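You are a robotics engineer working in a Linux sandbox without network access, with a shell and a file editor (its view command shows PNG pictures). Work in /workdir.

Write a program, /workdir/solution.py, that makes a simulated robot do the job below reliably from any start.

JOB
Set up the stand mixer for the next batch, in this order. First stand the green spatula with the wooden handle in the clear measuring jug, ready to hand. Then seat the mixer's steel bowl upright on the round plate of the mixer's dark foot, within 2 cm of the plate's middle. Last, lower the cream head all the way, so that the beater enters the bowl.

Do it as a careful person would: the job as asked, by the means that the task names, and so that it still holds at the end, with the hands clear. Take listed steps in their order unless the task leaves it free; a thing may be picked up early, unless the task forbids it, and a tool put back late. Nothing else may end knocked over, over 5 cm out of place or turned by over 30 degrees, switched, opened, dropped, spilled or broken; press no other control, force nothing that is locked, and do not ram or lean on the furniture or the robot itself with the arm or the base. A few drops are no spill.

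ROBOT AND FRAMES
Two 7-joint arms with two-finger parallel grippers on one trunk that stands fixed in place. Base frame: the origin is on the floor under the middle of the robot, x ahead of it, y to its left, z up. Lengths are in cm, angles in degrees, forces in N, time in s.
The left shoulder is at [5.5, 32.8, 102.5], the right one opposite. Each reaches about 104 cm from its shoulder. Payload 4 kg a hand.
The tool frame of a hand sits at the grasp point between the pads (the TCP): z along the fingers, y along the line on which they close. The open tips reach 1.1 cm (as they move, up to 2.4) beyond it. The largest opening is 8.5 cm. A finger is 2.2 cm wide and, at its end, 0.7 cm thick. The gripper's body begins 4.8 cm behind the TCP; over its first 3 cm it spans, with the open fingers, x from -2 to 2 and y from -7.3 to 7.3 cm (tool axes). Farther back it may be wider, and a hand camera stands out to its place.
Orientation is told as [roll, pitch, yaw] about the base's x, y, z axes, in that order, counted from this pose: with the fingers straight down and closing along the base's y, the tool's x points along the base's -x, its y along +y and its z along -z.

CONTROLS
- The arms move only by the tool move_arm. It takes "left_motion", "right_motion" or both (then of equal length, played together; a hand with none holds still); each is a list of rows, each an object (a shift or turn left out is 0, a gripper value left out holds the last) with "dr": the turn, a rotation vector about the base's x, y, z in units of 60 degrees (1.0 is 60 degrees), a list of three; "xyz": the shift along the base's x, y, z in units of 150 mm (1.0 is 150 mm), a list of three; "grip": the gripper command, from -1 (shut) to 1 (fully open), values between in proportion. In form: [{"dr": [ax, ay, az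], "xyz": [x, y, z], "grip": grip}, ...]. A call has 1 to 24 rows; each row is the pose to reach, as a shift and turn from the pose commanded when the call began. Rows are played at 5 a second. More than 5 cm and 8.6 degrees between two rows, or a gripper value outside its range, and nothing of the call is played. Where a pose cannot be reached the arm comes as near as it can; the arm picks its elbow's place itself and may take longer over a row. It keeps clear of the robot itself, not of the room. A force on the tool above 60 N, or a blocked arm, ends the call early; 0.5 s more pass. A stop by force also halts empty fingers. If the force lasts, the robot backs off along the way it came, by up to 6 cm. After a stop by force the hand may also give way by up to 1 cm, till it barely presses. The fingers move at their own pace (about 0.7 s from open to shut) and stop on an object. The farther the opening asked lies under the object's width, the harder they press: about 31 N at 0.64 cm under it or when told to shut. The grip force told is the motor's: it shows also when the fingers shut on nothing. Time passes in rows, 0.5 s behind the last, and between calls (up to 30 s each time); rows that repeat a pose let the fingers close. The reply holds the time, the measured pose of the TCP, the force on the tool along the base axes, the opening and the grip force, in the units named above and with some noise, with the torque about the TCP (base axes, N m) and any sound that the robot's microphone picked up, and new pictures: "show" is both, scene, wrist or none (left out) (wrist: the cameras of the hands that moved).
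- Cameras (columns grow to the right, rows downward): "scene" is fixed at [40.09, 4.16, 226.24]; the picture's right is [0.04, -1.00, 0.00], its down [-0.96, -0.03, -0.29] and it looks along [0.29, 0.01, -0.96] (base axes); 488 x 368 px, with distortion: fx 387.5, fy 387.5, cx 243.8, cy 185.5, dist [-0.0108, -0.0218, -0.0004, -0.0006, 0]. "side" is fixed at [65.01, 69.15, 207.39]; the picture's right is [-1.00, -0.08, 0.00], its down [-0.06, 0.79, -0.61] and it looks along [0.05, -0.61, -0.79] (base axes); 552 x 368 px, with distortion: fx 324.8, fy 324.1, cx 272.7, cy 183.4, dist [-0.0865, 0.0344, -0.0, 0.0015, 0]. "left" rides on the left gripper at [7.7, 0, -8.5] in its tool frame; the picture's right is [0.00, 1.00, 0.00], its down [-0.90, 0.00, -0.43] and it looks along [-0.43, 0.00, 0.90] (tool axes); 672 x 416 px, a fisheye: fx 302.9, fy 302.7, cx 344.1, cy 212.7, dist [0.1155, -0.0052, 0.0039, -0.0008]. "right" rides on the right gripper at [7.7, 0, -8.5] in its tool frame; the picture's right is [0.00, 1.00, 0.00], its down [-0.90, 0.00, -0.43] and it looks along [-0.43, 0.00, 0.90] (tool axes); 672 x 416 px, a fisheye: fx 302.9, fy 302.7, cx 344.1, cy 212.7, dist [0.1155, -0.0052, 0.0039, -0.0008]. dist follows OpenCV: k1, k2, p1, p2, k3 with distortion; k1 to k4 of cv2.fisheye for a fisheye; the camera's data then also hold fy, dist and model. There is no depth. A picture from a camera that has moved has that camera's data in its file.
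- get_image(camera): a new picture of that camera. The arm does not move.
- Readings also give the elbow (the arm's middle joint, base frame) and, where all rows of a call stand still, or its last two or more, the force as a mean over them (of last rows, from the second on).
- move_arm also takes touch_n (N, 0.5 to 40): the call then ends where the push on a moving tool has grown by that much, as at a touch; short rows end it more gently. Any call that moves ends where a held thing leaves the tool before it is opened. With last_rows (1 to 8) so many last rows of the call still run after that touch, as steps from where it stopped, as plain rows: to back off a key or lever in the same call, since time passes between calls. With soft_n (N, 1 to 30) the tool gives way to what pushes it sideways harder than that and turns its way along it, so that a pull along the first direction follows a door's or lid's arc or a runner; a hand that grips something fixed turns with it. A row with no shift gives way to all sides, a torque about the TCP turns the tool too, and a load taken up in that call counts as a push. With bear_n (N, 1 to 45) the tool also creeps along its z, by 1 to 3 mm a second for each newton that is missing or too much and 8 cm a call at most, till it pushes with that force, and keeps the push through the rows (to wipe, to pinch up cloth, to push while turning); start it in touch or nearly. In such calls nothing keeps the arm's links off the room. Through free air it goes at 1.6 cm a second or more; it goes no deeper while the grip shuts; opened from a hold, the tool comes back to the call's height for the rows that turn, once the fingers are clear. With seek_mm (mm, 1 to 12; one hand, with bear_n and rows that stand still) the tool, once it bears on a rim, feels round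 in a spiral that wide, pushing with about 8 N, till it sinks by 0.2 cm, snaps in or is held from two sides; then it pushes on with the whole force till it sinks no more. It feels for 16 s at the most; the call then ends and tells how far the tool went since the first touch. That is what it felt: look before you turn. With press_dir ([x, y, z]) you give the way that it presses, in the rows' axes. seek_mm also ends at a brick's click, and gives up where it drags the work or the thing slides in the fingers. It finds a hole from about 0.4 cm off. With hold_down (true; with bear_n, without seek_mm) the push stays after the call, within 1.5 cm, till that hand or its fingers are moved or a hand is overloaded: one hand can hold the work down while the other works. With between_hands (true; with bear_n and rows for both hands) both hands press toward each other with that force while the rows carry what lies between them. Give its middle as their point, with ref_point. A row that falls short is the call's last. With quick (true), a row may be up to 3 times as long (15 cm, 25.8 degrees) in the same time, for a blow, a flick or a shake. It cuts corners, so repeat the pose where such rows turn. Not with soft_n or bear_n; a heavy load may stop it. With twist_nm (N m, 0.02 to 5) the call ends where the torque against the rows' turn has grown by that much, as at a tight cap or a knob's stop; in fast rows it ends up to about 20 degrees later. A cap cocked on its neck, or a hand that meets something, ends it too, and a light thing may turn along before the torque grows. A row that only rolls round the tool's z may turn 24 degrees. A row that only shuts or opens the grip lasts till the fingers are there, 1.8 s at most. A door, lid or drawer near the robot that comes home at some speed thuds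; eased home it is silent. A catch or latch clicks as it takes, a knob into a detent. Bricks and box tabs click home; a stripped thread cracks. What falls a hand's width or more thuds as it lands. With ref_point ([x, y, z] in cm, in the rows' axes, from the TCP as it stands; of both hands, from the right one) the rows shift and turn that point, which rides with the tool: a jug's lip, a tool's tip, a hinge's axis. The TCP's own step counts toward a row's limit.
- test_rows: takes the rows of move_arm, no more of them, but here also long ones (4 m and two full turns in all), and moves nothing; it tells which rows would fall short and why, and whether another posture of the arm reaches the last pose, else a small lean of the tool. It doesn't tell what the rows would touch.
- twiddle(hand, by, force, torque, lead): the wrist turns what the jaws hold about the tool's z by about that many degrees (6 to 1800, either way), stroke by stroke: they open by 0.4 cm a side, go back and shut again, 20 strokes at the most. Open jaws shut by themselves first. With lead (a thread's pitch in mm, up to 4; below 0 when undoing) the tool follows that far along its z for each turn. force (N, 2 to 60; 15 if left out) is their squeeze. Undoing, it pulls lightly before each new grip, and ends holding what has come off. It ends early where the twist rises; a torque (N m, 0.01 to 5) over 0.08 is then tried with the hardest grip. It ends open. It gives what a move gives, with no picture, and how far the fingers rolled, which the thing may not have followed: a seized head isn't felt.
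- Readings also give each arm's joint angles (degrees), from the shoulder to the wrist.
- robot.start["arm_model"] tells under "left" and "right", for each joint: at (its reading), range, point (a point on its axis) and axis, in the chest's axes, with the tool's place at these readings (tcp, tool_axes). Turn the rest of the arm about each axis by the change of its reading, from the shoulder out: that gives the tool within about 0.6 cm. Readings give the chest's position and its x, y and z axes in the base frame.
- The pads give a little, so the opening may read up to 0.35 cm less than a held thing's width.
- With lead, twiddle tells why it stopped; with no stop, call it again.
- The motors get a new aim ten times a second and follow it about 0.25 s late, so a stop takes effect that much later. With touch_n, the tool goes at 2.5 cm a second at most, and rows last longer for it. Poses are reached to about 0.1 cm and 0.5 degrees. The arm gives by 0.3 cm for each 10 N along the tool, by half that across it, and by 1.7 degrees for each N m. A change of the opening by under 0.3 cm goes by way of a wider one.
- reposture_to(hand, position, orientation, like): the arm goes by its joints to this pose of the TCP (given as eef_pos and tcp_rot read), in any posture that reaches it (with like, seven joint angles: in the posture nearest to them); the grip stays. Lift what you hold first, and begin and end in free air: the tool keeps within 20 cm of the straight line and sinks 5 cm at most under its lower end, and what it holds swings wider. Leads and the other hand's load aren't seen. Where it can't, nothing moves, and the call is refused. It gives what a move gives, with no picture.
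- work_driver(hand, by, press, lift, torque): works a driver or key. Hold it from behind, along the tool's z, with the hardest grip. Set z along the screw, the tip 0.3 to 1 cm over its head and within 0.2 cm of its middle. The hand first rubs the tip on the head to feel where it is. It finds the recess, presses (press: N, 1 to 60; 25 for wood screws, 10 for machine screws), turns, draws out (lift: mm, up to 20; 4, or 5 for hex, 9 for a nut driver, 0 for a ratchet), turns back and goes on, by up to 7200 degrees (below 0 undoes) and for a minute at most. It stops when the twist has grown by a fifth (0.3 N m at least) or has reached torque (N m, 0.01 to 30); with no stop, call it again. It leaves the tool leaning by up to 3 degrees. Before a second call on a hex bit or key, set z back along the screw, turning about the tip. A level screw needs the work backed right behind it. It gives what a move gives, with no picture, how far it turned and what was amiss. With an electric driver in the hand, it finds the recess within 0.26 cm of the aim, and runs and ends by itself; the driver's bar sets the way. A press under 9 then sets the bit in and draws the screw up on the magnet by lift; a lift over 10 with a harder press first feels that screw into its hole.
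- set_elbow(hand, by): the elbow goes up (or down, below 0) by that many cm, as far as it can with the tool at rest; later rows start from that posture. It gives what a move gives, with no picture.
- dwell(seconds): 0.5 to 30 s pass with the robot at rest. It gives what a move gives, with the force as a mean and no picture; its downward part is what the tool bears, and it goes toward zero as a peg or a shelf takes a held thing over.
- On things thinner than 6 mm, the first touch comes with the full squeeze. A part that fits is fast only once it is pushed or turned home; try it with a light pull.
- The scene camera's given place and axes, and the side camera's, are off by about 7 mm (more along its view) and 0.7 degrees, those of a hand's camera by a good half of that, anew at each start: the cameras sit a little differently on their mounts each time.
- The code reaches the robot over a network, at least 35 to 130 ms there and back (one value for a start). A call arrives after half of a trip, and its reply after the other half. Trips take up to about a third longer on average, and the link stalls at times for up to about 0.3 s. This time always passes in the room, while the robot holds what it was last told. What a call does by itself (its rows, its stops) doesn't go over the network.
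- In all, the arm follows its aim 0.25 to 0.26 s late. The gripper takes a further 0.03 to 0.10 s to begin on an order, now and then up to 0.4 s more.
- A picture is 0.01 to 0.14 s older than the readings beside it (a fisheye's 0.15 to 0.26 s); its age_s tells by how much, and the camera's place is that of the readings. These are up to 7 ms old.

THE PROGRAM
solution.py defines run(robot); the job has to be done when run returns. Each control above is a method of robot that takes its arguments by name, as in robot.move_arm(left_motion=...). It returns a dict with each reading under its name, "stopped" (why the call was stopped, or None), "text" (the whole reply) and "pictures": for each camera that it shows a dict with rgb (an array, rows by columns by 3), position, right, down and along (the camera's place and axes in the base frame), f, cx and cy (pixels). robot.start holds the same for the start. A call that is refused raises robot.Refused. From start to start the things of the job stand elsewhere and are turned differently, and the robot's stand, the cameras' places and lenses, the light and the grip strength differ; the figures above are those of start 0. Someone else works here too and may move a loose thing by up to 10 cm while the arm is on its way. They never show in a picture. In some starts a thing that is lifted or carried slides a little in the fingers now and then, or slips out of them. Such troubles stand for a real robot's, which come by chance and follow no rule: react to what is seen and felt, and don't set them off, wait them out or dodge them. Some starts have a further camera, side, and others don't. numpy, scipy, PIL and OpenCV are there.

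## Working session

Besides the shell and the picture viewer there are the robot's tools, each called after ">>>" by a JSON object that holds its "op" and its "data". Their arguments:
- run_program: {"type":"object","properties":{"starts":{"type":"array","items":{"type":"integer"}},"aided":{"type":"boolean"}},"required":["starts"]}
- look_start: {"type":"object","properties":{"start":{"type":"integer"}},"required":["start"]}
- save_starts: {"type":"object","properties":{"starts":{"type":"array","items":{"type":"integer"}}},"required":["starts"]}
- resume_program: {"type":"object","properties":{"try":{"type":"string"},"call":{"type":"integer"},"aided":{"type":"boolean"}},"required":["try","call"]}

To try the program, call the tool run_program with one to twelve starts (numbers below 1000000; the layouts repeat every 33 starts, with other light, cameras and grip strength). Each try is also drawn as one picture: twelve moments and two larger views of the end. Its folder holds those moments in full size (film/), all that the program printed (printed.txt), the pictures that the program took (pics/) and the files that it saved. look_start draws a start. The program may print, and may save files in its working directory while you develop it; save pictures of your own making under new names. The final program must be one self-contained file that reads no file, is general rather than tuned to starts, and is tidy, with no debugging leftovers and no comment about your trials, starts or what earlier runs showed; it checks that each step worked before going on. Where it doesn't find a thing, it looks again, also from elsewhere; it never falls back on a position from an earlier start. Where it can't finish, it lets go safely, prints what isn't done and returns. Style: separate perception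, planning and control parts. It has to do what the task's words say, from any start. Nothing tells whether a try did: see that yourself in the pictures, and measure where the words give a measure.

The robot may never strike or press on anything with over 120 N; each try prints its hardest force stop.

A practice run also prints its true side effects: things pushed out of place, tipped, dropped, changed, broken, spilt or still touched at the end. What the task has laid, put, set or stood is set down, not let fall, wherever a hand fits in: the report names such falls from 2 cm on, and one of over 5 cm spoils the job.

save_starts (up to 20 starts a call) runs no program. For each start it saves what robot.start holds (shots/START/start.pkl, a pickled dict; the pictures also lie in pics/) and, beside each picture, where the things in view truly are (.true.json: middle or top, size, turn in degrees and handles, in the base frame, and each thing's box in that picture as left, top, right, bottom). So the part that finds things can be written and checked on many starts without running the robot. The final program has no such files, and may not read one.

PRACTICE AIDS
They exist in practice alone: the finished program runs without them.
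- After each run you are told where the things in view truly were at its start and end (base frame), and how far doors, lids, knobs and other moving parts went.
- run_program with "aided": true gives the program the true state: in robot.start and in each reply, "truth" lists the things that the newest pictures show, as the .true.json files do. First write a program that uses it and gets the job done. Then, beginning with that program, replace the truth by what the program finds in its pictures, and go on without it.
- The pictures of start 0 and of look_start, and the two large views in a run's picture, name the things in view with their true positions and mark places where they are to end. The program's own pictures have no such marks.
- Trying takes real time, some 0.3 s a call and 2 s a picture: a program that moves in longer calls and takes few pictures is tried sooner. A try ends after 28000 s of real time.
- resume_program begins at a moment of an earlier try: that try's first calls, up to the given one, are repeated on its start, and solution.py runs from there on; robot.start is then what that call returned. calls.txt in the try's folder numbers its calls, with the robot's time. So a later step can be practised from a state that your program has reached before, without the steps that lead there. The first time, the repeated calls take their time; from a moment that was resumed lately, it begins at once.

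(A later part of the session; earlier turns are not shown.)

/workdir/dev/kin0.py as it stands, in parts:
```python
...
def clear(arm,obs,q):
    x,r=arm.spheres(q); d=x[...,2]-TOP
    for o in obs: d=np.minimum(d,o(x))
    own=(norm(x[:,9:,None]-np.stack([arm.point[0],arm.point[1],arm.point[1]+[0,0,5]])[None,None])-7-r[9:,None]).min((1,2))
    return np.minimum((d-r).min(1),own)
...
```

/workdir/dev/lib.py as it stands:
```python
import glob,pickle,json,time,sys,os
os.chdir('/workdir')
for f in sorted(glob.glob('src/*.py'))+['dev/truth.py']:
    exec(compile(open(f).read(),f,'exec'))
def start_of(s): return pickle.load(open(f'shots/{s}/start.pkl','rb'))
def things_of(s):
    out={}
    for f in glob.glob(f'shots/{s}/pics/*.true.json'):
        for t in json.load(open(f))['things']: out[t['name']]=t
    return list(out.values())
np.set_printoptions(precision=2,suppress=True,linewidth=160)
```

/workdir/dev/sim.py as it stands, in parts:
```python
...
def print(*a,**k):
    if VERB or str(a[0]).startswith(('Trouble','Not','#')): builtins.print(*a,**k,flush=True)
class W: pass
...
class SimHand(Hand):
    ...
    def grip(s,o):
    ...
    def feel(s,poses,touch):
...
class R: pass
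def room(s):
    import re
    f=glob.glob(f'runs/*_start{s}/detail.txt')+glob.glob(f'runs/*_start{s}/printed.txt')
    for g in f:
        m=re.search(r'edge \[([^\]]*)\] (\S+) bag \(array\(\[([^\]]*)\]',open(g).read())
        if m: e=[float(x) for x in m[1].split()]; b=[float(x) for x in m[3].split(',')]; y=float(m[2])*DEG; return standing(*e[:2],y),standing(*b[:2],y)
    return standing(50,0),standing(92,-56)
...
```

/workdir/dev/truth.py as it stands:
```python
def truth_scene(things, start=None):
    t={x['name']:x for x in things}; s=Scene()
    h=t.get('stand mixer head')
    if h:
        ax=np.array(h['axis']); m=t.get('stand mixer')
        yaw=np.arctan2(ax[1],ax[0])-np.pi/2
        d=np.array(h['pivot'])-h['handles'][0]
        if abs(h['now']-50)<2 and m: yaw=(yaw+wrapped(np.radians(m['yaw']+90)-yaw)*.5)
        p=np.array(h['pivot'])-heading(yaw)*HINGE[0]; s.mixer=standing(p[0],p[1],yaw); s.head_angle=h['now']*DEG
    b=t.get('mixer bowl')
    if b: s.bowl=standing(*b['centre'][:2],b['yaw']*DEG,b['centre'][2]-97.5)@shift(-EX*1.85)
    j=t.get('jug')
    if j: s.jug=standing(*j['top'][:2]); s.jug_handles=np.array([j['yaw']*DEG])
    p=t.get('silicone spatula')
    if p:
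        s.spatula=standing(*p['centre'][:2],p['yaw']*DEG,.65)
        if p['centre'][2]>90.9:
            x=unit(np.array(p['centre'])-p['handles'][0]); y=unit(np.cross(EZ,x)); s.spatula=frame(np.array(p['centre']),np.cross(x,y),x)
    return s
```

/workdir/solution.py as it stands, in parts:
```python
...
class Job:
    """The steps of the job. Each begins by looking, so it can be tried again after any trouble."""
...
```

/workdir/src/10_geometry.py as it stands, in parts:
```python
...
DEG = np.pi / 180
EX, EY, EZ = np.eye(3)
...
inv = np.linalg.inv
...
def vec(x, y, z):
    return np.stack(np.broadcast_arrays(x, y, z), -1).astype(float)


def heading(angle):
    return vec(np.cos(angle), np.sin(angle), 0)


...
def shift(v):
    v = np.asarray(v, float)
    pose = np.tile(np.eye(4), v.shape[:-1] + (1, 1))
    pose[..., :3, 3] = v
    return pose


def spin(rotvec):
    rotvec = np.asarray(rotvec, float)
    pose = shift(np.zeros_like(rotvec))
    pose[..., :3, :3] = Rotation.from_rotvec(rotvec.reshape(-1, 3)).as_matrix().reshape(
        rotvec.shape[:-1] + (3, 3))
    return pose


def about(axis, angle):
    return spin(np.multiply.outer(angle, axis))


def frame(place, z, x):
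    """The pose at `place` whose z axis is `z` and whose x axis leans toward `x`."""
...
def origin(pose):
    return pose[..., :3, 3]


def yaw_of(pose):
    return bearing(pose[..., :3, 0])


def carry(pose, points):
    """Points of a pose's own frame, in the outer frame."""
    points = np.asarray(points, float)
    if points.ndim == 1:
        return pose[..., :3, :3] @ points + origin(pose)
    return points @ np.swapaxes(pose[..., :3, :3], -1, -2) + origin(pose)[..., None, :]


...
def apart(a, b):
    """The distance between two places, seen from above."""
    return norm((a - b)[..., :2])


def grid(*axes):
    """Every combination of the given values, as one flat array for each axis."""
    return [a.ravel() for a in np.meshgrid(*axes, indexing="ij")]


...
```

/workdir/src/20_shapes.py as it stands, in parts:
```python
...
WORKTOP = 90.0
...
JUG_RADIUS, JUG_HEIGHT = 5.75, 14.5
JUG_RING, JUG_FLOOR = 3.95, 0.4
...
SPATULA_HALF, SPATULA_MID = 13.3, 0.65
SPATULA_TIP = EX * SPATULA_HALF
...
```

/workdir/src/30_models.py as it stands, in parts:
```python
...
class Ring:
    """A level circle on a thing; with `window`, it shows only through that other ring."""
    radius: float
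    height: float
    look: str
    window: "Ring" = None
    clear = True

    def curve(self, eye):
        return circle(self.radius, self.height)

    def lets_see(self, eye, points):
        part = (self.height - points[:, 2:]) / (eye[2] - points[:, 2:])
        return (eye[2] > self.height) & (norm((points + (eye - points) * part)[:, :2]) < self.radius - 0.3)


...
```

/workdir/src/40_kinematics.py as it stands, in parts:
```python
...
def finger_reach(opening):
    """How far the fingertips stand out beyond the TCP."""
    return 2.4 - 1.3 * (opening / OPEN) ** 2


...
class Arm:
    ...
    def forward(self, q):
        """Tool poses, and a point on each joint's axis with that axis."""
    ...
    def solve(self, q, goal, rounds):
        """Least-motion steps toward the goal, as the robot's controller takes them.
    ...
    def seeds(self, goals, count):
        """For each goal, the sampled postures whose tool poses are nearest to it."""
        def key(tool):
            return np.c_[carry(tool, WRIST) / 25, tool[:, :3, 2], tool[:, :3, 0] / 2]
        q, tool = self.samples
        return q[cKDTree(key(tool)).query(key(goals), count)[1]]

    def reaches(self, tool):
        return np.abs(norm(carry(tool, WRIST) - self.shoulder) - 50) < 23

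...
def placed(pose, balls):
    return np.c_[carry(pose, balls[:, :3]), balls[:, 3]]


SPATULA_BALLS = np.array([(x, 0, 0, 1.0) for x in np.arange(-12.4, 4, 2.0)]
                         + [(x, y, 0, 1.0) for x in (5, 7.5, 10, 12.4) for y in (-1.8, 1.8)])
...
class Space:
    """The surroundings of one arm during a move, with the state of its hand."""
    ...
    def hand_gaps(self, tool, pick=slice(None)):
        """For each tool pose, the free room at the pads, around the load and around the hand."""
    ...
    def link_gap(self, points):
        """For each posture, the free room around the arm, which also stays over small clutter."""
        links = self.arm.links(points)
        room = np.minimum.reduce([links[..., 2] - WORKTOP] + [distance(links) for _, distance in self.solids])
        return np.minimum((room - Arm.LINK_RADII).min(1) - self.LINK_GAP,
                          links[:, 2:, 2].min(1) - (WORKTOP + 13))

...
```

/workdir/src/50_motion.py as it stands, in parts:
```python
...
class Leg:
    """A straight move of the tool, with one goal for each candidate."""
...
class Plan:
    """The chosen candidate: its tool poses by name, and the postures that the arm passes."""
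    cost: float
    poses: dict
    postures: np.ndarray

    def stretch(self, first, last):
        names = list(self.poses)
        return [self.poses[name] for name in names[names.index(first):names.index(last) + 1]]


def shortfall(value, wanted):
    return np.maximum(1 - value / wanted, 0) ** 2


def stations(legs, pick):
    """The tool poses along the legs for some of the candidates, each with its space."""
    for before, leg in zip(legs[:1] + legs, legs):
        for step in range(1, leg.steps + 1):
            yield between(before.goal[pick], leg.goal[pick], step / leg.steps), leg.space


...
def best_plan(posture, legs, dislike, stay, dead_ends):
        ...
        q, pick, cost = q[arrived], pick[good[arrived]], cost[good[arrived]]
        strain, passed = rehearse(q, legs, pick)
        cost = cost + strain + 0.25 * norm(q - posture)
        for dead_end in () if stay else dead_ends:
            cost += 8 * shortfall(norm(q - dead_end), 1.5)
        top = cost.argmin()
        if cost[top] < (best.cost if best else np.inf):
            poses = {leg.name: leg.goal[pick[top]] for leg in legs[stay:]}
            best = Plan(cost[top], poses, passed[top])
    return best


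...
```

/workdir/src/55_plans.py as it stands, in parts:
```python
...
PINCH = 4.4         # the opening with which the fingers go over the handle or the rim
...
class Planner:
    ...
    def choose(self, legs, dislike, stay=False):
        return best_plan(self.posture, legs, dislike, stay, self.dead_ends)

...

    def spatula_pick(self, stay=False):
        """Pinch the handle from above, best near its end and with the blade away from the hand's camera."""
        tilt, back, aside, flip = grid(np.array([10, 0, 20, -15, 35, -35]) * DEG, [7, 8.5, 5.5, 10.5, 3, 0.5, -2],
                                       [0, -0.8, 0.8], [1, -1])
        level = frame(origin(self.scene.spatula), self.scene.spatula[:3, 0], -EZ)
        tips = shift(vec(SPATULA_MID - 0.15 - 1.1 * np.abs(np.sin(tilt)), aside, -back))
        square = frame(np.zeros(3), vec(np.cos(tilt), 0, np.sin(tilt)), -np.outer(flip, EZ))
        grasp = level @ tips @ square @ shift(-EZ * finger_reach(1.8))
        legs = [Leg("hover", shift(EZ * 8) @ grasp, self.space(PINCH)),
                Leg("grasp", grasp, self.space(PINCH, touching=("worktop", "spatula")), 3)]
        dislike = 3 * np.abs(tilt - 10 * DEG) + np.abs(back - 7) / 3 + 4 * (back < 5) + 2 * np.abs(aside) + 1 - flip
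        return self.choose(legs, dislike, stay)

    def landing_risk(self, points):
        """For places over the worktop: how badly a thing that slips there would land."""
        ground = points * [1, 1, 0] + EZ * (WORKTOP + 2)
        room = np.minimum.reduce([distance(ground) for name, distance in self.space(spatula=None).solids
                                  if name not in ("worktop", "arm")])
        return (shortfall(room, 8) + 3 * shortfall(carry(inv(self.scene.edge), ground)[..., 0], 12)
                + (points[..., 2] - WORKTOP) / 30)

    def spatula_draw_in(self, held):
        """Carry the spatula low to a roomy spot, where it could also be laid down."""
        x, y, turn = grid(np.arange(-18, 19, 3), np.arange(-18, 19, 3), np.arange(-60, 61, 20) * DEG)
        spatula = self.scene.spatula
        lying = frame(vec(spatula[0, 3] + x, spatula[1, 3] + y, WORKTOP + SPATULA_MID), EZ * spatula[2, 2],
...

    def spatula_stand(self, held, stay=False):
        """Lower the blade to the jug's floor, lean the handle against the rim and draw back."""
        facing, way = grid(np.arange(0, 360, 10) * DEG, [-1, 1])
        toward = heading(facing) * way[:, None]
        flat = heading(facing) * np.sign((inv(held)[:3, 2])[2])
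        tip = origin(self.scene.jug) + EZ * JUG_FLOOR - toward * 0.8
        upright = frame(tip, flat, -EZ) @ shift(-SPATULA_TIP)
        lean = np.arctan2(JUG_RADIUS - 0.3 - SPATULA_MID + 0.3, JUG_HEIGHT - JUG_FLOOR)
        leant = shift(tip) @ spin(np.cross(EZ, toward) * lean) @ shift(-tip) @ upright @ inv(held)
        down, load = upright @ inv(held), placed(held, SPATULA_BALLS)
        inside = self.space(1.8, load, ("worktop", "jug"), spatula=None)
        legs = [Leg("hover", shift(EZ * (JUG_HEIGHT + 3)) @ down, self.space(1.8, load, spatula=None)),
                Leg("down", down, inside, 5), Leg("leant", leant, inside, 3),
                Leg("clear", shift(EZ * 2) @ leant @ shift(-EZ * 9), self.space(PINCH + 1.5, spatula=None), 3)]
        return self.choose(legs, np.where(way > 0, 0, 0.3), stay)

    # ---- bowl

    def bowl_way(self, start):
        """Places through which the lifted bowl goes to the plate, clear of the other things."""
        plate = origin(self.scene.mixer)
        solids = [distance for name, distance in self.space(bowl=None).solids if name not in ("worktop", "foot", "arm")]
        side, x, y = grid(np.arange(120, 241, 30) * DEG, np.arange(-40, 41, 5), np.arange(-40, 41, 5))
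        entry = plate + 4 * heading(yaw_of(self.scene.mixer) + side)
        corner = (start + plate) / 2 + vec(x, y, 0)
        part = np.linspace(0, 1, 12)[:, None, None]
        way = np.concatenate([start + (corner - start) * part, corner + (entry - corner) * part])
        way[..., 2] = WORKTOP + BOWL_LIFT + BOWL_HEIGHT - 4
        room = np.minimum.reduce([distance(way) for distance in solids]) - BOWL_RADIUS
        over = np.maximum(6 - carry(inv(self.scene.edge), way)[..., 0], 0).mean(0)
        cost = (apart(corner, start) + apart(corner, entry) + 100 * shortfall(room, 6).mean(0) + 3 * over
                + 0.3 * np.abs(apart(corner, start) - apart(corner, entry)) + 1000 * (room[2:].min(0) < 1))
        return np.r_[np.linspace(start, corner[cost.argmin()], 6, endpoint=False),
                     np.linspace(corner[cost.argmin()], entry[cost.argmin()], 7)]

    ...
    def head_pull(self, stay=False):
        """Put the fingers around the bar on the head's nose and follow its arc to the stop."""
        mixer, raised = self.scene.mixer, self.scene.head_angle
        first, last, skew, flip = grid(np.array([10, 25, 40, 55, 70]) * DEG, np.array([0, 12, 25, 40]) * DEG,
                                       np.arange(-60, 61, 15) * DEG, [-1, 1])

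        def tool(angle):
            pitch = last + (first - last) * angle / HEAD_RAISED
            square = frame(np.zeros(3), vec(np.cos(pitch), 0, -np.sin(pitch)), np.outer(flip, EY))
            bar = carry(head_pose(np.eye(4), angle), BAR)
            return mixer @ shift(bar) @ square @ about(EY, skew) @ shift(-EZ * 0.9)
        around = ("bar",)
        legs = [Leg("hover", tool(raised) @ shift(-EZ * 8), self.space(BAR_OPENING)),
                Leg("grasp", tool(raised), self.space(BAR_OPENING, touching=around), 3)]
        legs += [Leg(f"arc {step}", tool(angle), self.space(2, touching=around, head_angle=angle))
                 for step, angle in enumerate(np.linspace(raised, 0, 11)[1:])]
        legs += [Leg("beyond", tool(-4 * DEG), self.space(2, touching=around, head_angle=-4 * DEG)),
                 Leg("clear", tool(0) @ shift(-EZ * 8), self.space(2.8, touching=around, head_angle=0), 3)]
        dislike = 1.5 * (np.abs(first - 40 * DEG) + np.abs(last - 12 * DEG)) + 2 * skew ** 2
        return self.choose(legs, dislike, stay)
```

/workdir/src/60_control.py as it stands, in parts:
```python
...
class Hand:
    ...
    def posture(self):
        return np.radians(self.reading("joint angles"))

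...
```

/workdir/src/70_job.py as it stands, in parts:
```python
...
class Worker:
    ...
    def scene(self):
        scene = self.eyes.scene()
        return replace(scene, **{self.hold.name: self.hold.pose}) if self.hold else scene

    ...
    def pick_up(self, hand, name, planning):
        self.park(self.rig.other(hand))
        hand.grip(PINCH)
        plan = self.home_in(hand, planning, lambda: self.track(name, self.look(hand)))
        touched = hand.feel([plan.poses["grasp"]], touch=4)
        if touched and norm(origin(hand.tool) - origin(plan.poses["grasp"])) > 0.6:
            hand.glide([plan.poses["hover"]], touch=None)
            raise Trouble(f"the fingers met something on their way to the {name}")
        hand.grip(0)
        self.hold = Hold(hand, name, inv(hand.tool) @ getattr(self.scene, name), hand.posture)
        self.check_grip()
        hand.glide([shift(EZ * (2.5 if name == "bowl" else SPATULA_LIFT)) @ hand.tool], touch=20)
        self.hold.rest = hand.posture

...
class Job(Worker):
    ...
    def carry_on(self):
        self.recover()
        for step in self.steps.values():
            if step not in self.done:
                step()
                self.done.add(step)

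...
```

```bash
cd /workdir; export OMP_NUM_THREADS=1
cat > dev/why.py <<'EOF'
import sys; args=sys.argv[1:]; __name__='x'
exec(open('/workdir/dev/sim.py').read())
from collections import Counter
LAST=[]
_bp=best_plan
def best_plan(posture,legs,dislike,stay,dead):
    r=_bp(posture,legs,dislike,stay,dead); LAST.append((posture,legs,dislike,stay,r)); return r
def explain(posture,legs,dislike,stay,r):
    arm=legs[0].space.arm; n=len(dislike)
    ok=np.logical_and.reduce([arm.reaches(l.goal) for l in legs]); pick=np.flatnonzero(ok)
    if stay:
        here=np.repeat(arm.forward(posture[None])[0],n,0); legs=[Leg('here',here,Space(arm,[])),replace(legs[0],steps=4)]+legs[1:]
    builtins.print('   ',arm.hand,[l.name for l in legs][-3:],'stay' if stay else '', 'n',n,'reach',len(pick),'plan',r and round(r.cost,1),end=' ')
    if not len(pick): builtins.print(); return
    pick=pick[:1500]; worst={}
    for tool,space in stations(legs,pick):
        for s in space.solids:
            g=replace(space,solids=[s]).hand_gaps(tool,pick)
            for k,part in enumerate(('pad','load','hand')): worst[s[0],part]=np.minimum(worst.get((s[0],part),99),g[:,k])
    keys=list(worst); M=np.array([worst[k] for k in keys]); best=np.argsort(-M.min(0))
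    builtins.print('free',(M.min(0)>0).sum(),'best',[(pick[b].item(),round(M[:,b].min().item(),1),keys[M[:,b].argmin()]) for b in best[:3]])
    good=pick[M.min(0)>0][:60]
    if len(good) and not r:
        q=arm.seeds(legs[0].goal[good],10) if not stay else np.tile(posture,(len(good),1,1)); g=np.repeat(good,q.shape[1]); q,arr=arm.solve(q.reshape(-1,7),legs[0].goal[g],14); why=Counter(); alive=arr.copy(); why['noik']=int((~arr).sum())
        for i,(tool,space) in enumerate(stations(legs,g)):
            q,arr=arm.solve(q,tool,3); pts=arm.forward(q)[1]; why['ik',i]+=int((alive&~arr).sum()); alive&=arr
            for s in space.solids:
                bad=replace(space,solids=[s]).link_gap(pts)<=0; why[s[0]]+=int((alive&bad).sum()); alive&=~bad
        builtins.print('        ',+why,'alive',alive.sum())
for seed in map(int,args[1:]):
    mode=args[0]
    s=seed%100; robot=R(); robot.start=start_of(s); W.sc=truth_scene(things_of(s)); W.sc.edge,W.sc.bag=room(s)
    W.rng=np.random.default_rng(seed); W.hold=None; W.steps=W.hops=0; W.sag=None
    W.slip=W.rng.choice(['spatula','spatula','bowl']) if 's' in mode else None; W.mover=W.rng.choice(['spatula','jug','bowl']) if 'm' in mode else None
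    job=Job(robot)
    for k in range(5):
        LAST.clear()
        try: job.carry_on(); builtins.print(seed,'ok'); break
        except Trouble as t:
            if 'slipped' in str(t): continue
            f=lambda p:f'({p[0,3]:.0f},{p[1,3]:.0f},{yaw_of(p)/DEG:.0f})'
            builtins.print(seed,t,*[n+f(getattr(W.sc,n)) for n in('spatula','jug','bowl','mixer','bag','edge')],'jh %.0f'%(W.sc.jug_handles[0]/DEG))
            for x in [x for x in LAST if x[4] is None][-2:]: explain(*x)
            break
EOF
python3 dev/why.py x 5 6 7 > /tmp/a.txt & python3 dev/why.py sm 105 108 109 111 112 113 114 117 118 119 121 200 211 > /tmp/b.txt; wait; cat /tmp/a.txt /tmp/b.txt | cut -c1-260
```

```text
Traceback (most recent call last):
  File "/workdir/dev/why.py", line 2, in <module>
    exec(open('/workdir/dev/sim.py').read())
    ~~~~^^^^^^^^^^^^^^^^^^^^^^^^^^^^^^^^^^^^
  File "<string>", line 2, in <module>
  File "<string>", line 4, in <module>
  File "src/30_models.py", line 39, in <module>
    @dataclass
     ^^^^^^^^^
AttributeError: 'NoneType' object has no attribute '__dict__'. Did you mean: '__dir__'?
Traceback (most recent call last):
  File "/workdir/dev/why.py", line 2, in <module>
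    exec(open('/workdir/dev/sim.py').read())
    ~~~~^^^^^^^^^^^^^^^^^^^^^^^^^^^^^^^^^^^^
  File "<string>", line 2, in <module>
  File "<string>", line 4, in <module>
  File "src/30_models.py", line 39, in <module>
    @dataclass
     ^^^^^^^^^
AttributeError: 'NoneType' object has no attribute '__dict__'. Did you mean: '__dir__'?
```

```bash
cd /workdir; export OMP_NUM_THREADS=1; sed -i 's/window: "Ring" = None/window: object = None/' src/30_models.py
python3 dev/why.py x 5 6 7 > /tmp/a.txt & python3 dev/why.py sm 105 108 109 111 112 113 114 117 118 119 121 200 211 > /tmp/b.txt; wait; cat /tmp/a.txt /tmp/b.txt | cut -c1-260
```

```text
5 the bowl can't be brought to the plate with this grip spatula(96,-26,-10) jug(99,-26,0) bowl(76,25,-0) mixer(78,0,0) bag(92,-56,-1) edge(54,-1,-1) jh -140
    right ['over', 'seated', 'clear']  n 4522 reach 0 plan None 
    left ['over', 'seated', 'clear'] stay n 105 reach 28 plan None free 0 best [(33, -0.2, ('column', 'load')), (34, -0.2, ('column', 'load')), (36, -0.5, ('column', 'load'))]
6 the spatula can't be stood in the jug with this grip spatula(72,-26,-138) jug(100,-27,0) bowl(74,25,0) mixer(78,0,0) bag(95,-55,0) edge(54,0,0) jh 150
    right ['down', 'leant', 'clear']  n 72 reach 13 plan None free 0 best [(7, -1.7, ('jug', 'hand')), (5, -1.7, ('jug', 'hand')), (3, -1.7, ('jug', 'hand'))]
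    right ['down', 'leant', 'clear']  n 72 reach 13 plan None free 0 best [(7, -1.7, ('jug', 'hand')), (3, -1.7, ('jug', 'hand')), (5, -1.7, ('jug', 'hand'))]
7 the bowl can't be brought to the plate with this grip spatula(60,-31,130) jug(58,-28,0) bowl(72,33,-0) mixer(74,-6,91) bag(85,-48,0) edge(44,0,0) jh -166
    right ['over', 'seated', 'clear']  n 4522 reach 0 plan None 
    left ['over', 'seated', 'clear'] stay n 105 reach 31 plan None free 0 best [(39, -0.4, ('column', 'load')), (47, -0.7, ('column', 'load')), (45, -0.7, ('column', 'load'))]
105 the spatula can't be stood in the jug with this grip spatula(89,-22,159) jug(93,-32,12) bowl(77,27,0) mixer(78,0,0) bag(92,-56,-1) edge(54,-1,-1) jh -140
    right ['here', 'hover', 'grasp'] stay n 252 reach 4 plan None free 0 best [(246, -0.0, ('jug', 'hand')), (247, -0.5, ('jug', 'hand')), (250, -0.6, ('jug', 'hand'))]
    right ['down', 'leant', 'clear']  n 72 reach 14 plan None free 0 best [(9, -10.0, ('worktop', 'hand')), (71, -10.0, ('worktop', 'hand')), (7, -10.0, ('worktop', 'hand'))]
108 the spatula can't be stood in the jug with this grip spatula(82,-17,180) jug(94,-28,0) bowl(60,37,0) mixer(73,5,0) bag(90,-51,1) edge(48,1,1) jh -36
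    right ['down', 'leant', 'clear']  n 72 reach 15 plan None free 0 best [(65, -3.5, ('jug', 'hand')), (1, -3.5, ('jug', 'hand')), (71, -3.5, ('jug', 'hand'))]
    right ['down', 'leant', 'clear']  n 72 reach 15 plan None free 0 best [(5, -3.5, ('jug', 'hand')), (69, -3.5, ('jug', 'hand')), (65, -3.5, ('jug', 'hand'))]
109 neither hand can get at the spatula spatula(78,-28,-85) jug(92,-43,1) bowl(61,31,0) mixer(78,0,0) bag(96,-65,-0) edge(55,-0,-0) jh -3
    left ['hover', 'grasp']  n 252 reach 0 plan None 
    right ['hover', 'grasp']  n 252 reach 0 plan None 
111 neither hand can get at the spatula spatula(79,-28,82) jug(88,-32,0) bowl(68,29,0) mixer(78,0,0) bag(94,-56,0) edge(53,0,0) jh -108
    left ['hover', 'grasp']  n 252 reach 0 plan None 
    right ['hover', 'grasp']  n 252 reach 0 plan None 
112 neither hand can get at the head spatula(73,-31,-110) jug(72,-34,0) bowl(82,-8,-10) mixer(82,-9,85) bag(95,-58,1) edge(54,1,1) jh -143
    left ['arc 9', 'beyond', 'clear']  n 360 reach 0 plan None 
    right ['arc 9', 'beyond', 'clear']  n 360 reach 48 plan None free 0 best [(106, -0.0, ('spatula', 'hand')), (178, -0.0, ('spatula', 'hand')), (34, -0.1, ('head', 'hand'))]
113 the spatula can't be stood in the jug with this grip spatula(61,9,-93) jug(79,-24,0) bowl(70,33,0) mixer(78,5,0) bag(95,-52,-1) edge(53,-1,-1) jh 160
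    right ['down', 'leant', 'clear']  n 72 reach 28 plan None free 0 best [(9, -1.7, ('jug', 'hand')), (15, -1.7, ('jug', 'hand')), (11, -1.7, ('jug', 'hand'))]
    left ['down', 'leant', 'clear']  n 72 reach 15 plan None free 0 best [(63, -2.3, ('jug', 'hand')), (61, -2.3, ('jug', 'hand')), (59, -2.3, ('jug', 'hand'))]
114 the spatula can't be stood in the jug with this grip spatula(70,-15,145) jug(61,-29,0) bowl(86,34,0) mixer(78,5,0) bag(95,-51,1) edge(54,1,1) jh -97
    right ['down', 'leant', 'clear']  n 72 reach 30 plan None free 0 best [(61, -2.3, ('jug', 'hand')), (7, -2.3, ('jug', 'hand')), (65, -2.3, ('jug', 'hand'))]
    right ['down', 'leant', 'clear']  n 72 reach 31 plan None free 0 best [(55, -2.3, ('jug', 'hand')), (7, -2.3, ('jug', 'hand')), (69, -2.3, ('jug', 'hand'))]
117 the spatula can't be stood in the jug with this grip spatula(74,-37,-103) jug(86,-30,0) bowl(74,29,0) mixer(78,-7,4) bag(92,-56,0) edge(50,0,0) jh 12
    right ['down', 'leant', 'clear']  n 72 reach 23 plan None free 0 best [(69, -3.5, ('jug', 'hand')), (13, -3.5, ('jug', 'hand')), (5, -3.5, ('jug', 'hand'))]
    right ['down', 'leant', 'clear']  n 72 reach 23 plan None free 0 best [(71, -3.5, ('jug', 'hand')), (69, -3.5, ('jug', 'hand')), (13, -3.5, ('jug', 'hand'))]
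118 neither hand can get at the spatula spatula(84,-25,122) jug(94,-26,0) bowl(73,29,-23) mixer(78,0,0) bag(92,-56,0) edge(50,0,0) jh -26
    left ['hover', 'grasp']  n 252 reach 0 plan None 
    right ['hover', 'grasp']  n 252 reach 0 plan None 
119 neither hand can get at the spatula spatula(77,-37,105) jug(83,-31,0) bowl(69,26,0) mixer(78,0,0) bag(92,-56,0) edge(50,0,0) jh -12
    left ['hover', 'grasp']  n 252 reach 0 plan None 
    right ['hover', 'grasp']  n 252 reach 24 plan None free 0 best [(232, -1.4, ('jug', 'hand')), (245, -2.0, ('jug', 'hand')), (244, -2.0, ('jug', 'hand'))]
121 the spatula can't be stood in the jug with this grip spatula(67,-27,-120) jug(97,-28,-18) bowl(64,41,0) mixer(78,0,0) bag(92,-56,0) edge(50,0,0) jh -12
    right ['down', 'leant', 'clear']  n 72 reach 16 plan None free 0 best [(5, -1.7, ('jug', 'hand')), (7, -1.7, ('jug', 'hand')), (67, -1.7, ('jug', 'hand'))]
    right ['down', 'leant', 'clear']  n 72 reach 16 plan None free 0 best [(7, -1.6, ('jug', 'hand')), (71, -1.6, ('jug', 'hand')), (3, -1.6, ('jug', 'hand'))]
200 neither hand can get at the spatula spatula(63,-22,126) jug(74,-22,6) bowl(81,34,0) mixer(78,5,0) bag(95,-51,-1) edge(55,-1,-1) jh 155
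    left ['hover', 'grasp']  n 252 reach 32 plan None free 0 best [(250, -0.7, ('jug handle', 'pad')), (251, -0.7, ('jug handle', 'pad')), (247, -1.2, ('jug handle', 'pad'))]
    right ['hover', 'grasp']  n 252 reach 196 plan None free 0 best [(22, -0.5, ('jug', 'hand')), (23, -0.5, ('jug', 'hand')), (251, -0.7, ('jug handle', 'pad'))]
211 neither hand can get at the spatula spatula(78,-26,111) jug(94,-29,16) bowl(68,29,0) mixer(78,0,0) bag(94,-56,0) edge(53,0,0) jh -108
    left ['hover', 'grasp']  n 252 reach 0 plan None 
    right ['hover', 'grasp']  n 252 reach 0 plan None 
```

```bash
cd /workdir; export OMP_NUM_THREADS=1
python3 - <<'EOF'
p='src/55_plans.py'; s=open(p).read()
a=s.index("    def spatula_pick"); b=s.index("    def landing_risk")
s=s[:a]+'''    def spatula_pick(self, stay=False):
        """Pinch the handle from above. In a tight or far spot the fingers open less, and may lean sideways."""
        roomy = self.spatula_pinch(PINCH, [0], stay)
        if roomy and roomy.cost < 4:
            return roomy
        tight = self.spatula_pinch(2.9, np.array([0, -8, 8, -16, 16, -24, 24]) * DEG, stay)
        return min(filter(None, (roomy, tight)), key=lambda plan: plan.cost, default=None)

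    def spatula_pinch(self, opening, rolls, stay):
        tilt, roll, back, flip = grid(np.array([10, 0, 20, 35, -15, -30, -45]) * DEG, rolls,
                                      [7, 8.5, 5.5, 10.5, 3, 0.5, -2], [1, -1])
        lying = frame(origin(self.scene.spatula), self.scene.spatula[:3, 0], -EZ)
        corner = 1.1 * np.abs(np.sin(tilt)) + np.maximum(2.1 * np.abs(np.sin(roll)) - 0.2, 0)
        tips = shift(vec(SPATULA_MID - 0.15 - corner, 0, -back))
        square = frame(np.zeros(3), vec(np.cos(tilt), 0, np.sin(tilt)), -np.outer(flip, EZ))
        grasp = lying @ about(EZ, roll) @ tips @ square @ shift(-EZ * finger_reach(1.8))
        legs = [Leg("hover", shift(EZ * 8) @ grasp, self.space(opening)),
                Leg("grasp", grasp, self.space(opening, touching=("worktop", "spatula")), 3)]
        # Other grips bring the hand too near the jug's rim; they serve to lay the spatula somewhere better.
        stands = (back > 5) & (tilt >= 0) & (flip > 0)
        dislike = (3 * np.abs(tilt - 10 * DEG) + np.abs(back - 7) / 3 + 40 * roll ** 2 + 10 * ~stands
                   + 2 * (PINCH - opening))
        return self.choose(legs, dislike, stay)

'''+s[b:]
s=s.replace('''        return (shortfall(room, 8) + 3 * shortfall(carry(inv(self.scene.edge), ground)[..., 0], 12)
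                + (points[..., 2] - WORKTOP) / 30)''','''        return (shortfall(room, 10) + 3 * shortfall(carry(inv(self.scene.edge), ground)[..., 0], 12)
                + shortfall(80 - apart(points, self.arm.shoulder), 20) + (points[..., 2] - WORKTOP) / 30)''')
a=s.index("    def spatula_stand"); b=s.index("    # ---- bowl")
s=s[:a]+'''    def spatula_stand(self, held, stay=False):
        """Lower the blade to the jug's floor, lean the handle against the rim and draw back."""
        facing, lean = grid(np.arange(0, 360, 10) * DEG, np.array([20, -20, 10, -10]) * DEG)
        toward = heading(facing) * np.sign(lean)[:, None]
        tip = origin(self.scene.jug) + EZ * JUG_FLOOR - toward * 0.8
        down = frame(tip, heading(facing) * held[2, 2], -EZ) @ shift(-SPATULA_TIP) @ inv(held)
        leant = shift(tip) @ about(np.cross(EZ, toward), np.abs(lean)[:, None]) @ shift(-tip) @ down
        load = placed(held, SPATULA_BALLS)
        inside = self.space(1.8, load, ("worktop", "jug"), spatula=None)
        legs = [Leg("hover", shift(EZ * (JUG_HEIGHT + 3)) @ down, self.space(1.8, load, spatula=None)),
                Leg("down", down, inside, 5), Leg("leant", leant, inside, 3),
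                Leg("clear", shift(EZ * 2) @ leant @ shift(-EZ * 9), self.space(PINCH + 1.5, spatula=None), 3)]
        in_the_way = shortfall(apart(tip + toward * 10, carry(self.scene.mixer, -EX * 18)), 25)
        return self.choose(legs, 0.3 * (lean < 0) + 2 * (np.abs(lean) < 15 * DEG) + 6 * in_the_way, stay)

'''+s[b:]
s=s.replace("about(np.cross(EZ, toward), np.abs(lean)[:, None])","spin(np.cross(EZ, heading(facing)) * lean[:, None])")
s=s.replace("100 * shortfall(room, 6).mean(0)","150 * shortfall(room, 10).mean(0)").replace("entry = plate + 4 * heading","entry = plate + 4.5 * heading")
s=s.replace("np.array([0, 12, 25, 40]) * DEG,\n                                       np.arange(-60, 61, 15) * DEG","np.array([0, 12, 25, 40, 55]) * DEG,\n                                       np.arange(-60, 61, 10) * DEG")
open(p,'w').write(s)
p='src/50_motion.py'; s=open(p).read()
s=s.replace("    postures: np.ndarray\n","    postures: np.ndarray\n    opening: float\n").replace("poses, passed[top])","poses, passed[top], legs[-1].space.opening)")
open(p,'w').write(s)
p='src/70_job.py'; s=open(p).read()
s=s.replace('''        touched = hand.feel([plan.poses["grasp"]], touch=4)
''','''        if plan.opening != PINCH:
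            hand.grip(plan.opening)
        touched = hand.feel([plan.poses["grasp"]], touch=4)
''')
open(p,'w').write(s)
p='dev/why.py'; s=open(p).read()
s=s.replace("for tool,space in stations(legs,pick):\n        for s in space.solids:","for si,(tool,space) in enumerate(stations(legs,pick)):\n        for s in space.solids:").replace("worst[s[0],part]=np.minimum(worst.get((s[0],part),99),g[:,k])","worst[s[0],part,si]=np.minimum(worst.get((s[0],part,si),99),g[:,k])")
open(p,'w').write(s)
EOF
python3 dev/why.py x 5 6 7 20 > /tmp/a.txt & python3 dev/why.py sm 105 108 109 111 112 113 114 117 118 119 121 200 211 > /tmp/b.txt; wait; cat /tmp/a.txt /tmp/b.txt | cut -c1-260
```

```text
5 ok
6 ok
7 ok
20 ok
105 ok
108 the spatula can't be stood in the jug with this grip spatula(73,-27,-138) jug(94,-28,0) bowl(60,37,0) mixer(73,5,0) bag(90,-51,1) edge(48,1,1) jh -36
    right ['here', 'hover', 'grasp'] stay n 98 reach 8 plan None free 0 best [(97, -0.8, ('jug', 'hand', 4)), (96, -0.8, ('jug', 'hand', 4)), (88, -1.8, ('jug', 'hand', 6))]
    right ['down', 'leant', 'clear']  n 144 reach 12 plan None free 0 best [(18, -13.8, ('worktop', 'hand', 5)), (16, -13.8, ('worktop', 'hand', 5)), (0, -13.8, ('worktop', 'hand', 5))]
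109 ok
111 ok
112 ok
113 the spatula can't be stood in the jug with this grip spatula(61,9,-93) jug(79,-24,0) bowl(70,33,0) mixer(78,5,0) bag(95,-52,-1) edge(53,-1,-1) jh 160
    left ['down', 'leant', 'clear']  n 144 reach 27 plan None free 0 best [(119, -2.0, ('jug', 'hand', 7)), (120, -2.2, ('jug', 'hand', 5)), (122, -2.2, ('jug', 'hand', 5))]
114 ok
117 ok
118 ok
119 ok
121 ok
200 the bowl can't be brought to the plate with this grip spatula(77,-19,-130) jug(74,-22,6) bowl(80,32,-0) mixer(78,5,0) bag(95,-51,-1) edge(55,-1,-1) jh 155
    right ['over', 'seated', 'clear']  n 4522 reach 0 plan None 
    left ['over', 'seated', 'clear'] stay n 105 reach 31 plan None free 0 best [(37, -0.6, ('column', 'load', 14)), (36, -0.6, ('column', 'load', 14)), (38, -0.6, ('column', 'load', 14))]
211 ok
```

```bash
cd /workdir; ls; ls src dev data runs; wc -l src/*.py; cat dev/build.sh
```

```text
data
dev
pics
runs
shots
solution.py
src
start0
data:
008_start0.pkl
009_start1.pkl
009_start2.pkl
009_start3.pkl
009_start4.pkl
009_start5.pkl
009_start6.pkl
010_start10.pkl
010_start11.pkl
010_start12.pkl
010_start13.pkl
010_start14.pkl
010_start7.pkl
010_start8.pkl
010_start9.pkl

dev:
aided.py
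base.py
build.sh
cam.py
ex1.py
ex2.py
ex3.py
ex4.py
ex5.py
g1.py
g2.py
g3.py
g4.py
k1.py
k2.py
kin0.py
lib.py
logger.py
logs.py
m0.png
m1.png
m2.png
m3.png
m_scene.png
m_side.png
mont.py
p1.py
q1.py
q2.py
room.py
sim.py
summ.py
t.png
t2.png
t3.png
tile.py
truth.py
v1.py
v2.py
vis.py
why.py

runs:
003_start0
004_start0
005_start0
006_start0
007_start0
008_start0
009_start1
009_start2
009_start3
009_start4
009_start5
009_start6
010_start10
010_start11
010_start12
010_start13
010_start14
010_start7
010_start8
010_start9

src:
10_geometry.py
20_shapes.py
30_models.py
32_view.py
34_search.py
40_kinematics.py
50_motion.py
55_plans.py
60_control.py
70_job.py
  126 src/10_geometry.py
   51 src/20_shapes.py
  114 src/30_models.py
  246 src/32_view.py
  166 src/34_search.py
  253 src/40_kinematics.py
  147 src/50_motion.py
  210 src/55_plans.py
  120 src/60_control.py
  409 src/70_job.py
 1842 total
#!/bin/bash
cd /workdir
case $1 in
 truth) cat src/*.py dev/truth.py dev/aided.py dev/logger.py > solution.py;;
 log) cat src/*.py dev/logger.py > solution.py;;
 *) cat src/*.py > solution.py;;
esac
python3 -c "import ast;ast.parse(open('solution.py').read())" && wc -l solution.py
```

```bash
cd /workdir; cat src/10_geometry.py src/20_shapes.py
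```

```text
"""Set up the stand mixer: spatula into the jug, bowl onto the plate, head down.

The file has five parts: geometry, the shapes of the things, perception, planning and control;
the job at the end ties them together. Lengths are in cm and angles in radians. A pose is a
4 x 4 matrix in the base frame, and most helpers also take stacks of poses.
"""
import itertools
import warnings
from contextlib import suppress
from dataclasses import dataclass, field, replace
from functools import cached_property

import cv2
import numpy as np
from scipy import ndimage, optimize
from scipy.sparse.csgraph import dijkstra
from scipy.spatial import ConvexHull, cKDTree
from scipy.spatial.transform import Rotation

# ======================================================================================
# Geometry
# ======================================================================================

DEG = np.pi / 180
EX, EY, EZ = np.eye(3)
HANDS = ("left", "right")
inv = np.linalg.inv


def norm(v):
    return np.linalg.norm(v, axis=-1)


def unit(v):
    return v / (norm(v)[..., None] + 1e-12)


def vec(x, y, z):
    return np.stack(np.broadcast_arrays(x, y, z), -1).astype(float)


def heading(angle):
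    return vec(np.cos(angle), np.sin(angle), 0)


def bearing(v):
    return np.arctan2(v[..., 1], v[..., 0])


def wrapped(angle):
    return (angle + np.pi) % (2 * np.pi) - np.pi


def shift(v):
    v = np.asarray(v, float)
    pose = np.tile(np.eye(4), v.shape[:-1] + (1, 1))
    pose[..., :3, 3] = v
    return pose


def spin(rotvec):
    rotvec = np.asarray(rotvec, float)
    pose = shift(np.zeros_like(rotvec))
    pose[..., :3, :3] = Rotation.from_rotvec(rotvec.reshape(-1, 3)).as_matrix().reshape(
        rotvec.shape[:-1] + (3, 3))
    return pose


def about(axis, angle):
    return spin(np.multiply.outer(angle, axis))


def frame(place, z, x):
    """The pose at `place` whose z axis is `z` and whose x axis leans toward `x`."""
    place, z, x = np.broadcast_arrays(place, unit(z), x)
    y = unit(np.cross(z, x))
    pose = shift(place)
    pose[..., :3, :3] = np.stack([np.cross(y, z), y, z], -1)
    return pose


def origin(pose):
    return pose[..., :3, 3]


def yaw_of(pose):
    return bearing(pose[..., :3, 0])


def carry(pose, points):
    """Points of a pose's own frame, in the outer frame."""
    points = np.asarray(points, float)
    if points.ndim == 1:
        return pose[..., :3, :3] @ points + origin(pose)
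    return points @ np.swapaxes(pose[..., :3, :3], -1, -2) + origin(pose)[..., None, :]


def difference(start, goal):
    """The shift and the rotation vector that take one pose to another, in the outer axes."""
    turn = goal[..., :3, :3] @ np.swapaxes(start[..., :3, :3], -1, -2)
    rotvec = Rotation.from_matrix(turn.reshape(-1, 3, 3)).as_rotvec()
    return origin(goal) - origin(start), rotvec.reshape(turn.shape[:-1])


def nudged(pose, move, rotvec):
    """The pose shifted, and turned about its own origin, in the outer axes."""
    return shift(origin(pose) + move) @ spin(rotvec) @ shift(-origin(pose)) @ pose


def between(start, goal, part):
    move, rotvec = difference(start, goal)
    return nudged(start, move * part, rotvec * part)


def apart(a, b):
    """The distance between two places, seen from above."""
    return norm((a - b)[..., :2])


def grid(*axes):
    """Every combination of the given values, as one flat array for each axis."""
    return [a.ravel() for a in np.meshgrid(*axes, indexing="ij")]


def circle(radius, height, count=48):
    return heading(np.linspace(0, 2 * np.pi, count + 1)) * radius + EZ * height


# ======================================================================================
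# Shapes of the things
# ======================================================================================

WORKTOP = 90.0

# Mixer: the origin is on the worktop under the plate's middle, x points to the column.
PLATE_RADIUS, PLATE_TOP = 5.4, 4.05
HINGE = vec(20.4, 0, 23.2)
HEAD_RAISED = 50 * DEG
# Head: the origin is on the hinge, with the mixer's axes when it is down.
BAR = vec(-30.2, 0, 5.6)
BAR_HALF = 3.2

# Bowl and jug: the origin is under the middle, x points to the handle.
BOWL_RADIUS, BOWL_HEIGHT = 9.9, 15.0
BOWL_MIDDLE = EX * 0.7      # between its axis and the middle of its outline with the handle
JUG_RADIUS, JUG_HEIGHT = 5.75, 14.5
JUG_RING, JUG_FLOOR = 3.95, 0.4

# Spatula: the origin is in its middle, x points to the blade's tip, z out of its flat side.
SPATULA_HALF, SPATULA_MID = 13.3, 0.65
SPATULA_TIP = EX * SPATULA_HALF


def standing(x, y, yaw=0.0, height=0.0):
    """The pose of a thing that stands level on, or `height` over, the worktop."""
    return shift(vec(x, y, WORKTOP + height)) @ about(EZ, yaw)


def head_pose(mixer, angle):
    return mixer @ shift(HINGE) @ about(EY, angle)


def off_centre(bowl, mixer):
    return apart(carry(bowl, BOWL_MIDDLE), origin(mixer))


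@dataclass
class Scene:
    """What is known of the workplace. None stands for a thing that hasn't been found."""
    mixer: np.ndarray = None
    head_angle: float = HEAD_RAISED
    bowl: np.ndarray = None
    jug: np.ndarray = None
    jug_handles: np.ndarray = field(default_factory=lambda: np.arange(0, 360, 20) * DEG)
    spatula: np.ndarray = None
    bag: np.ndarray = None
    edge: np.ndarray = None     # on the worktop's front edge, x pointing across the worktop
```

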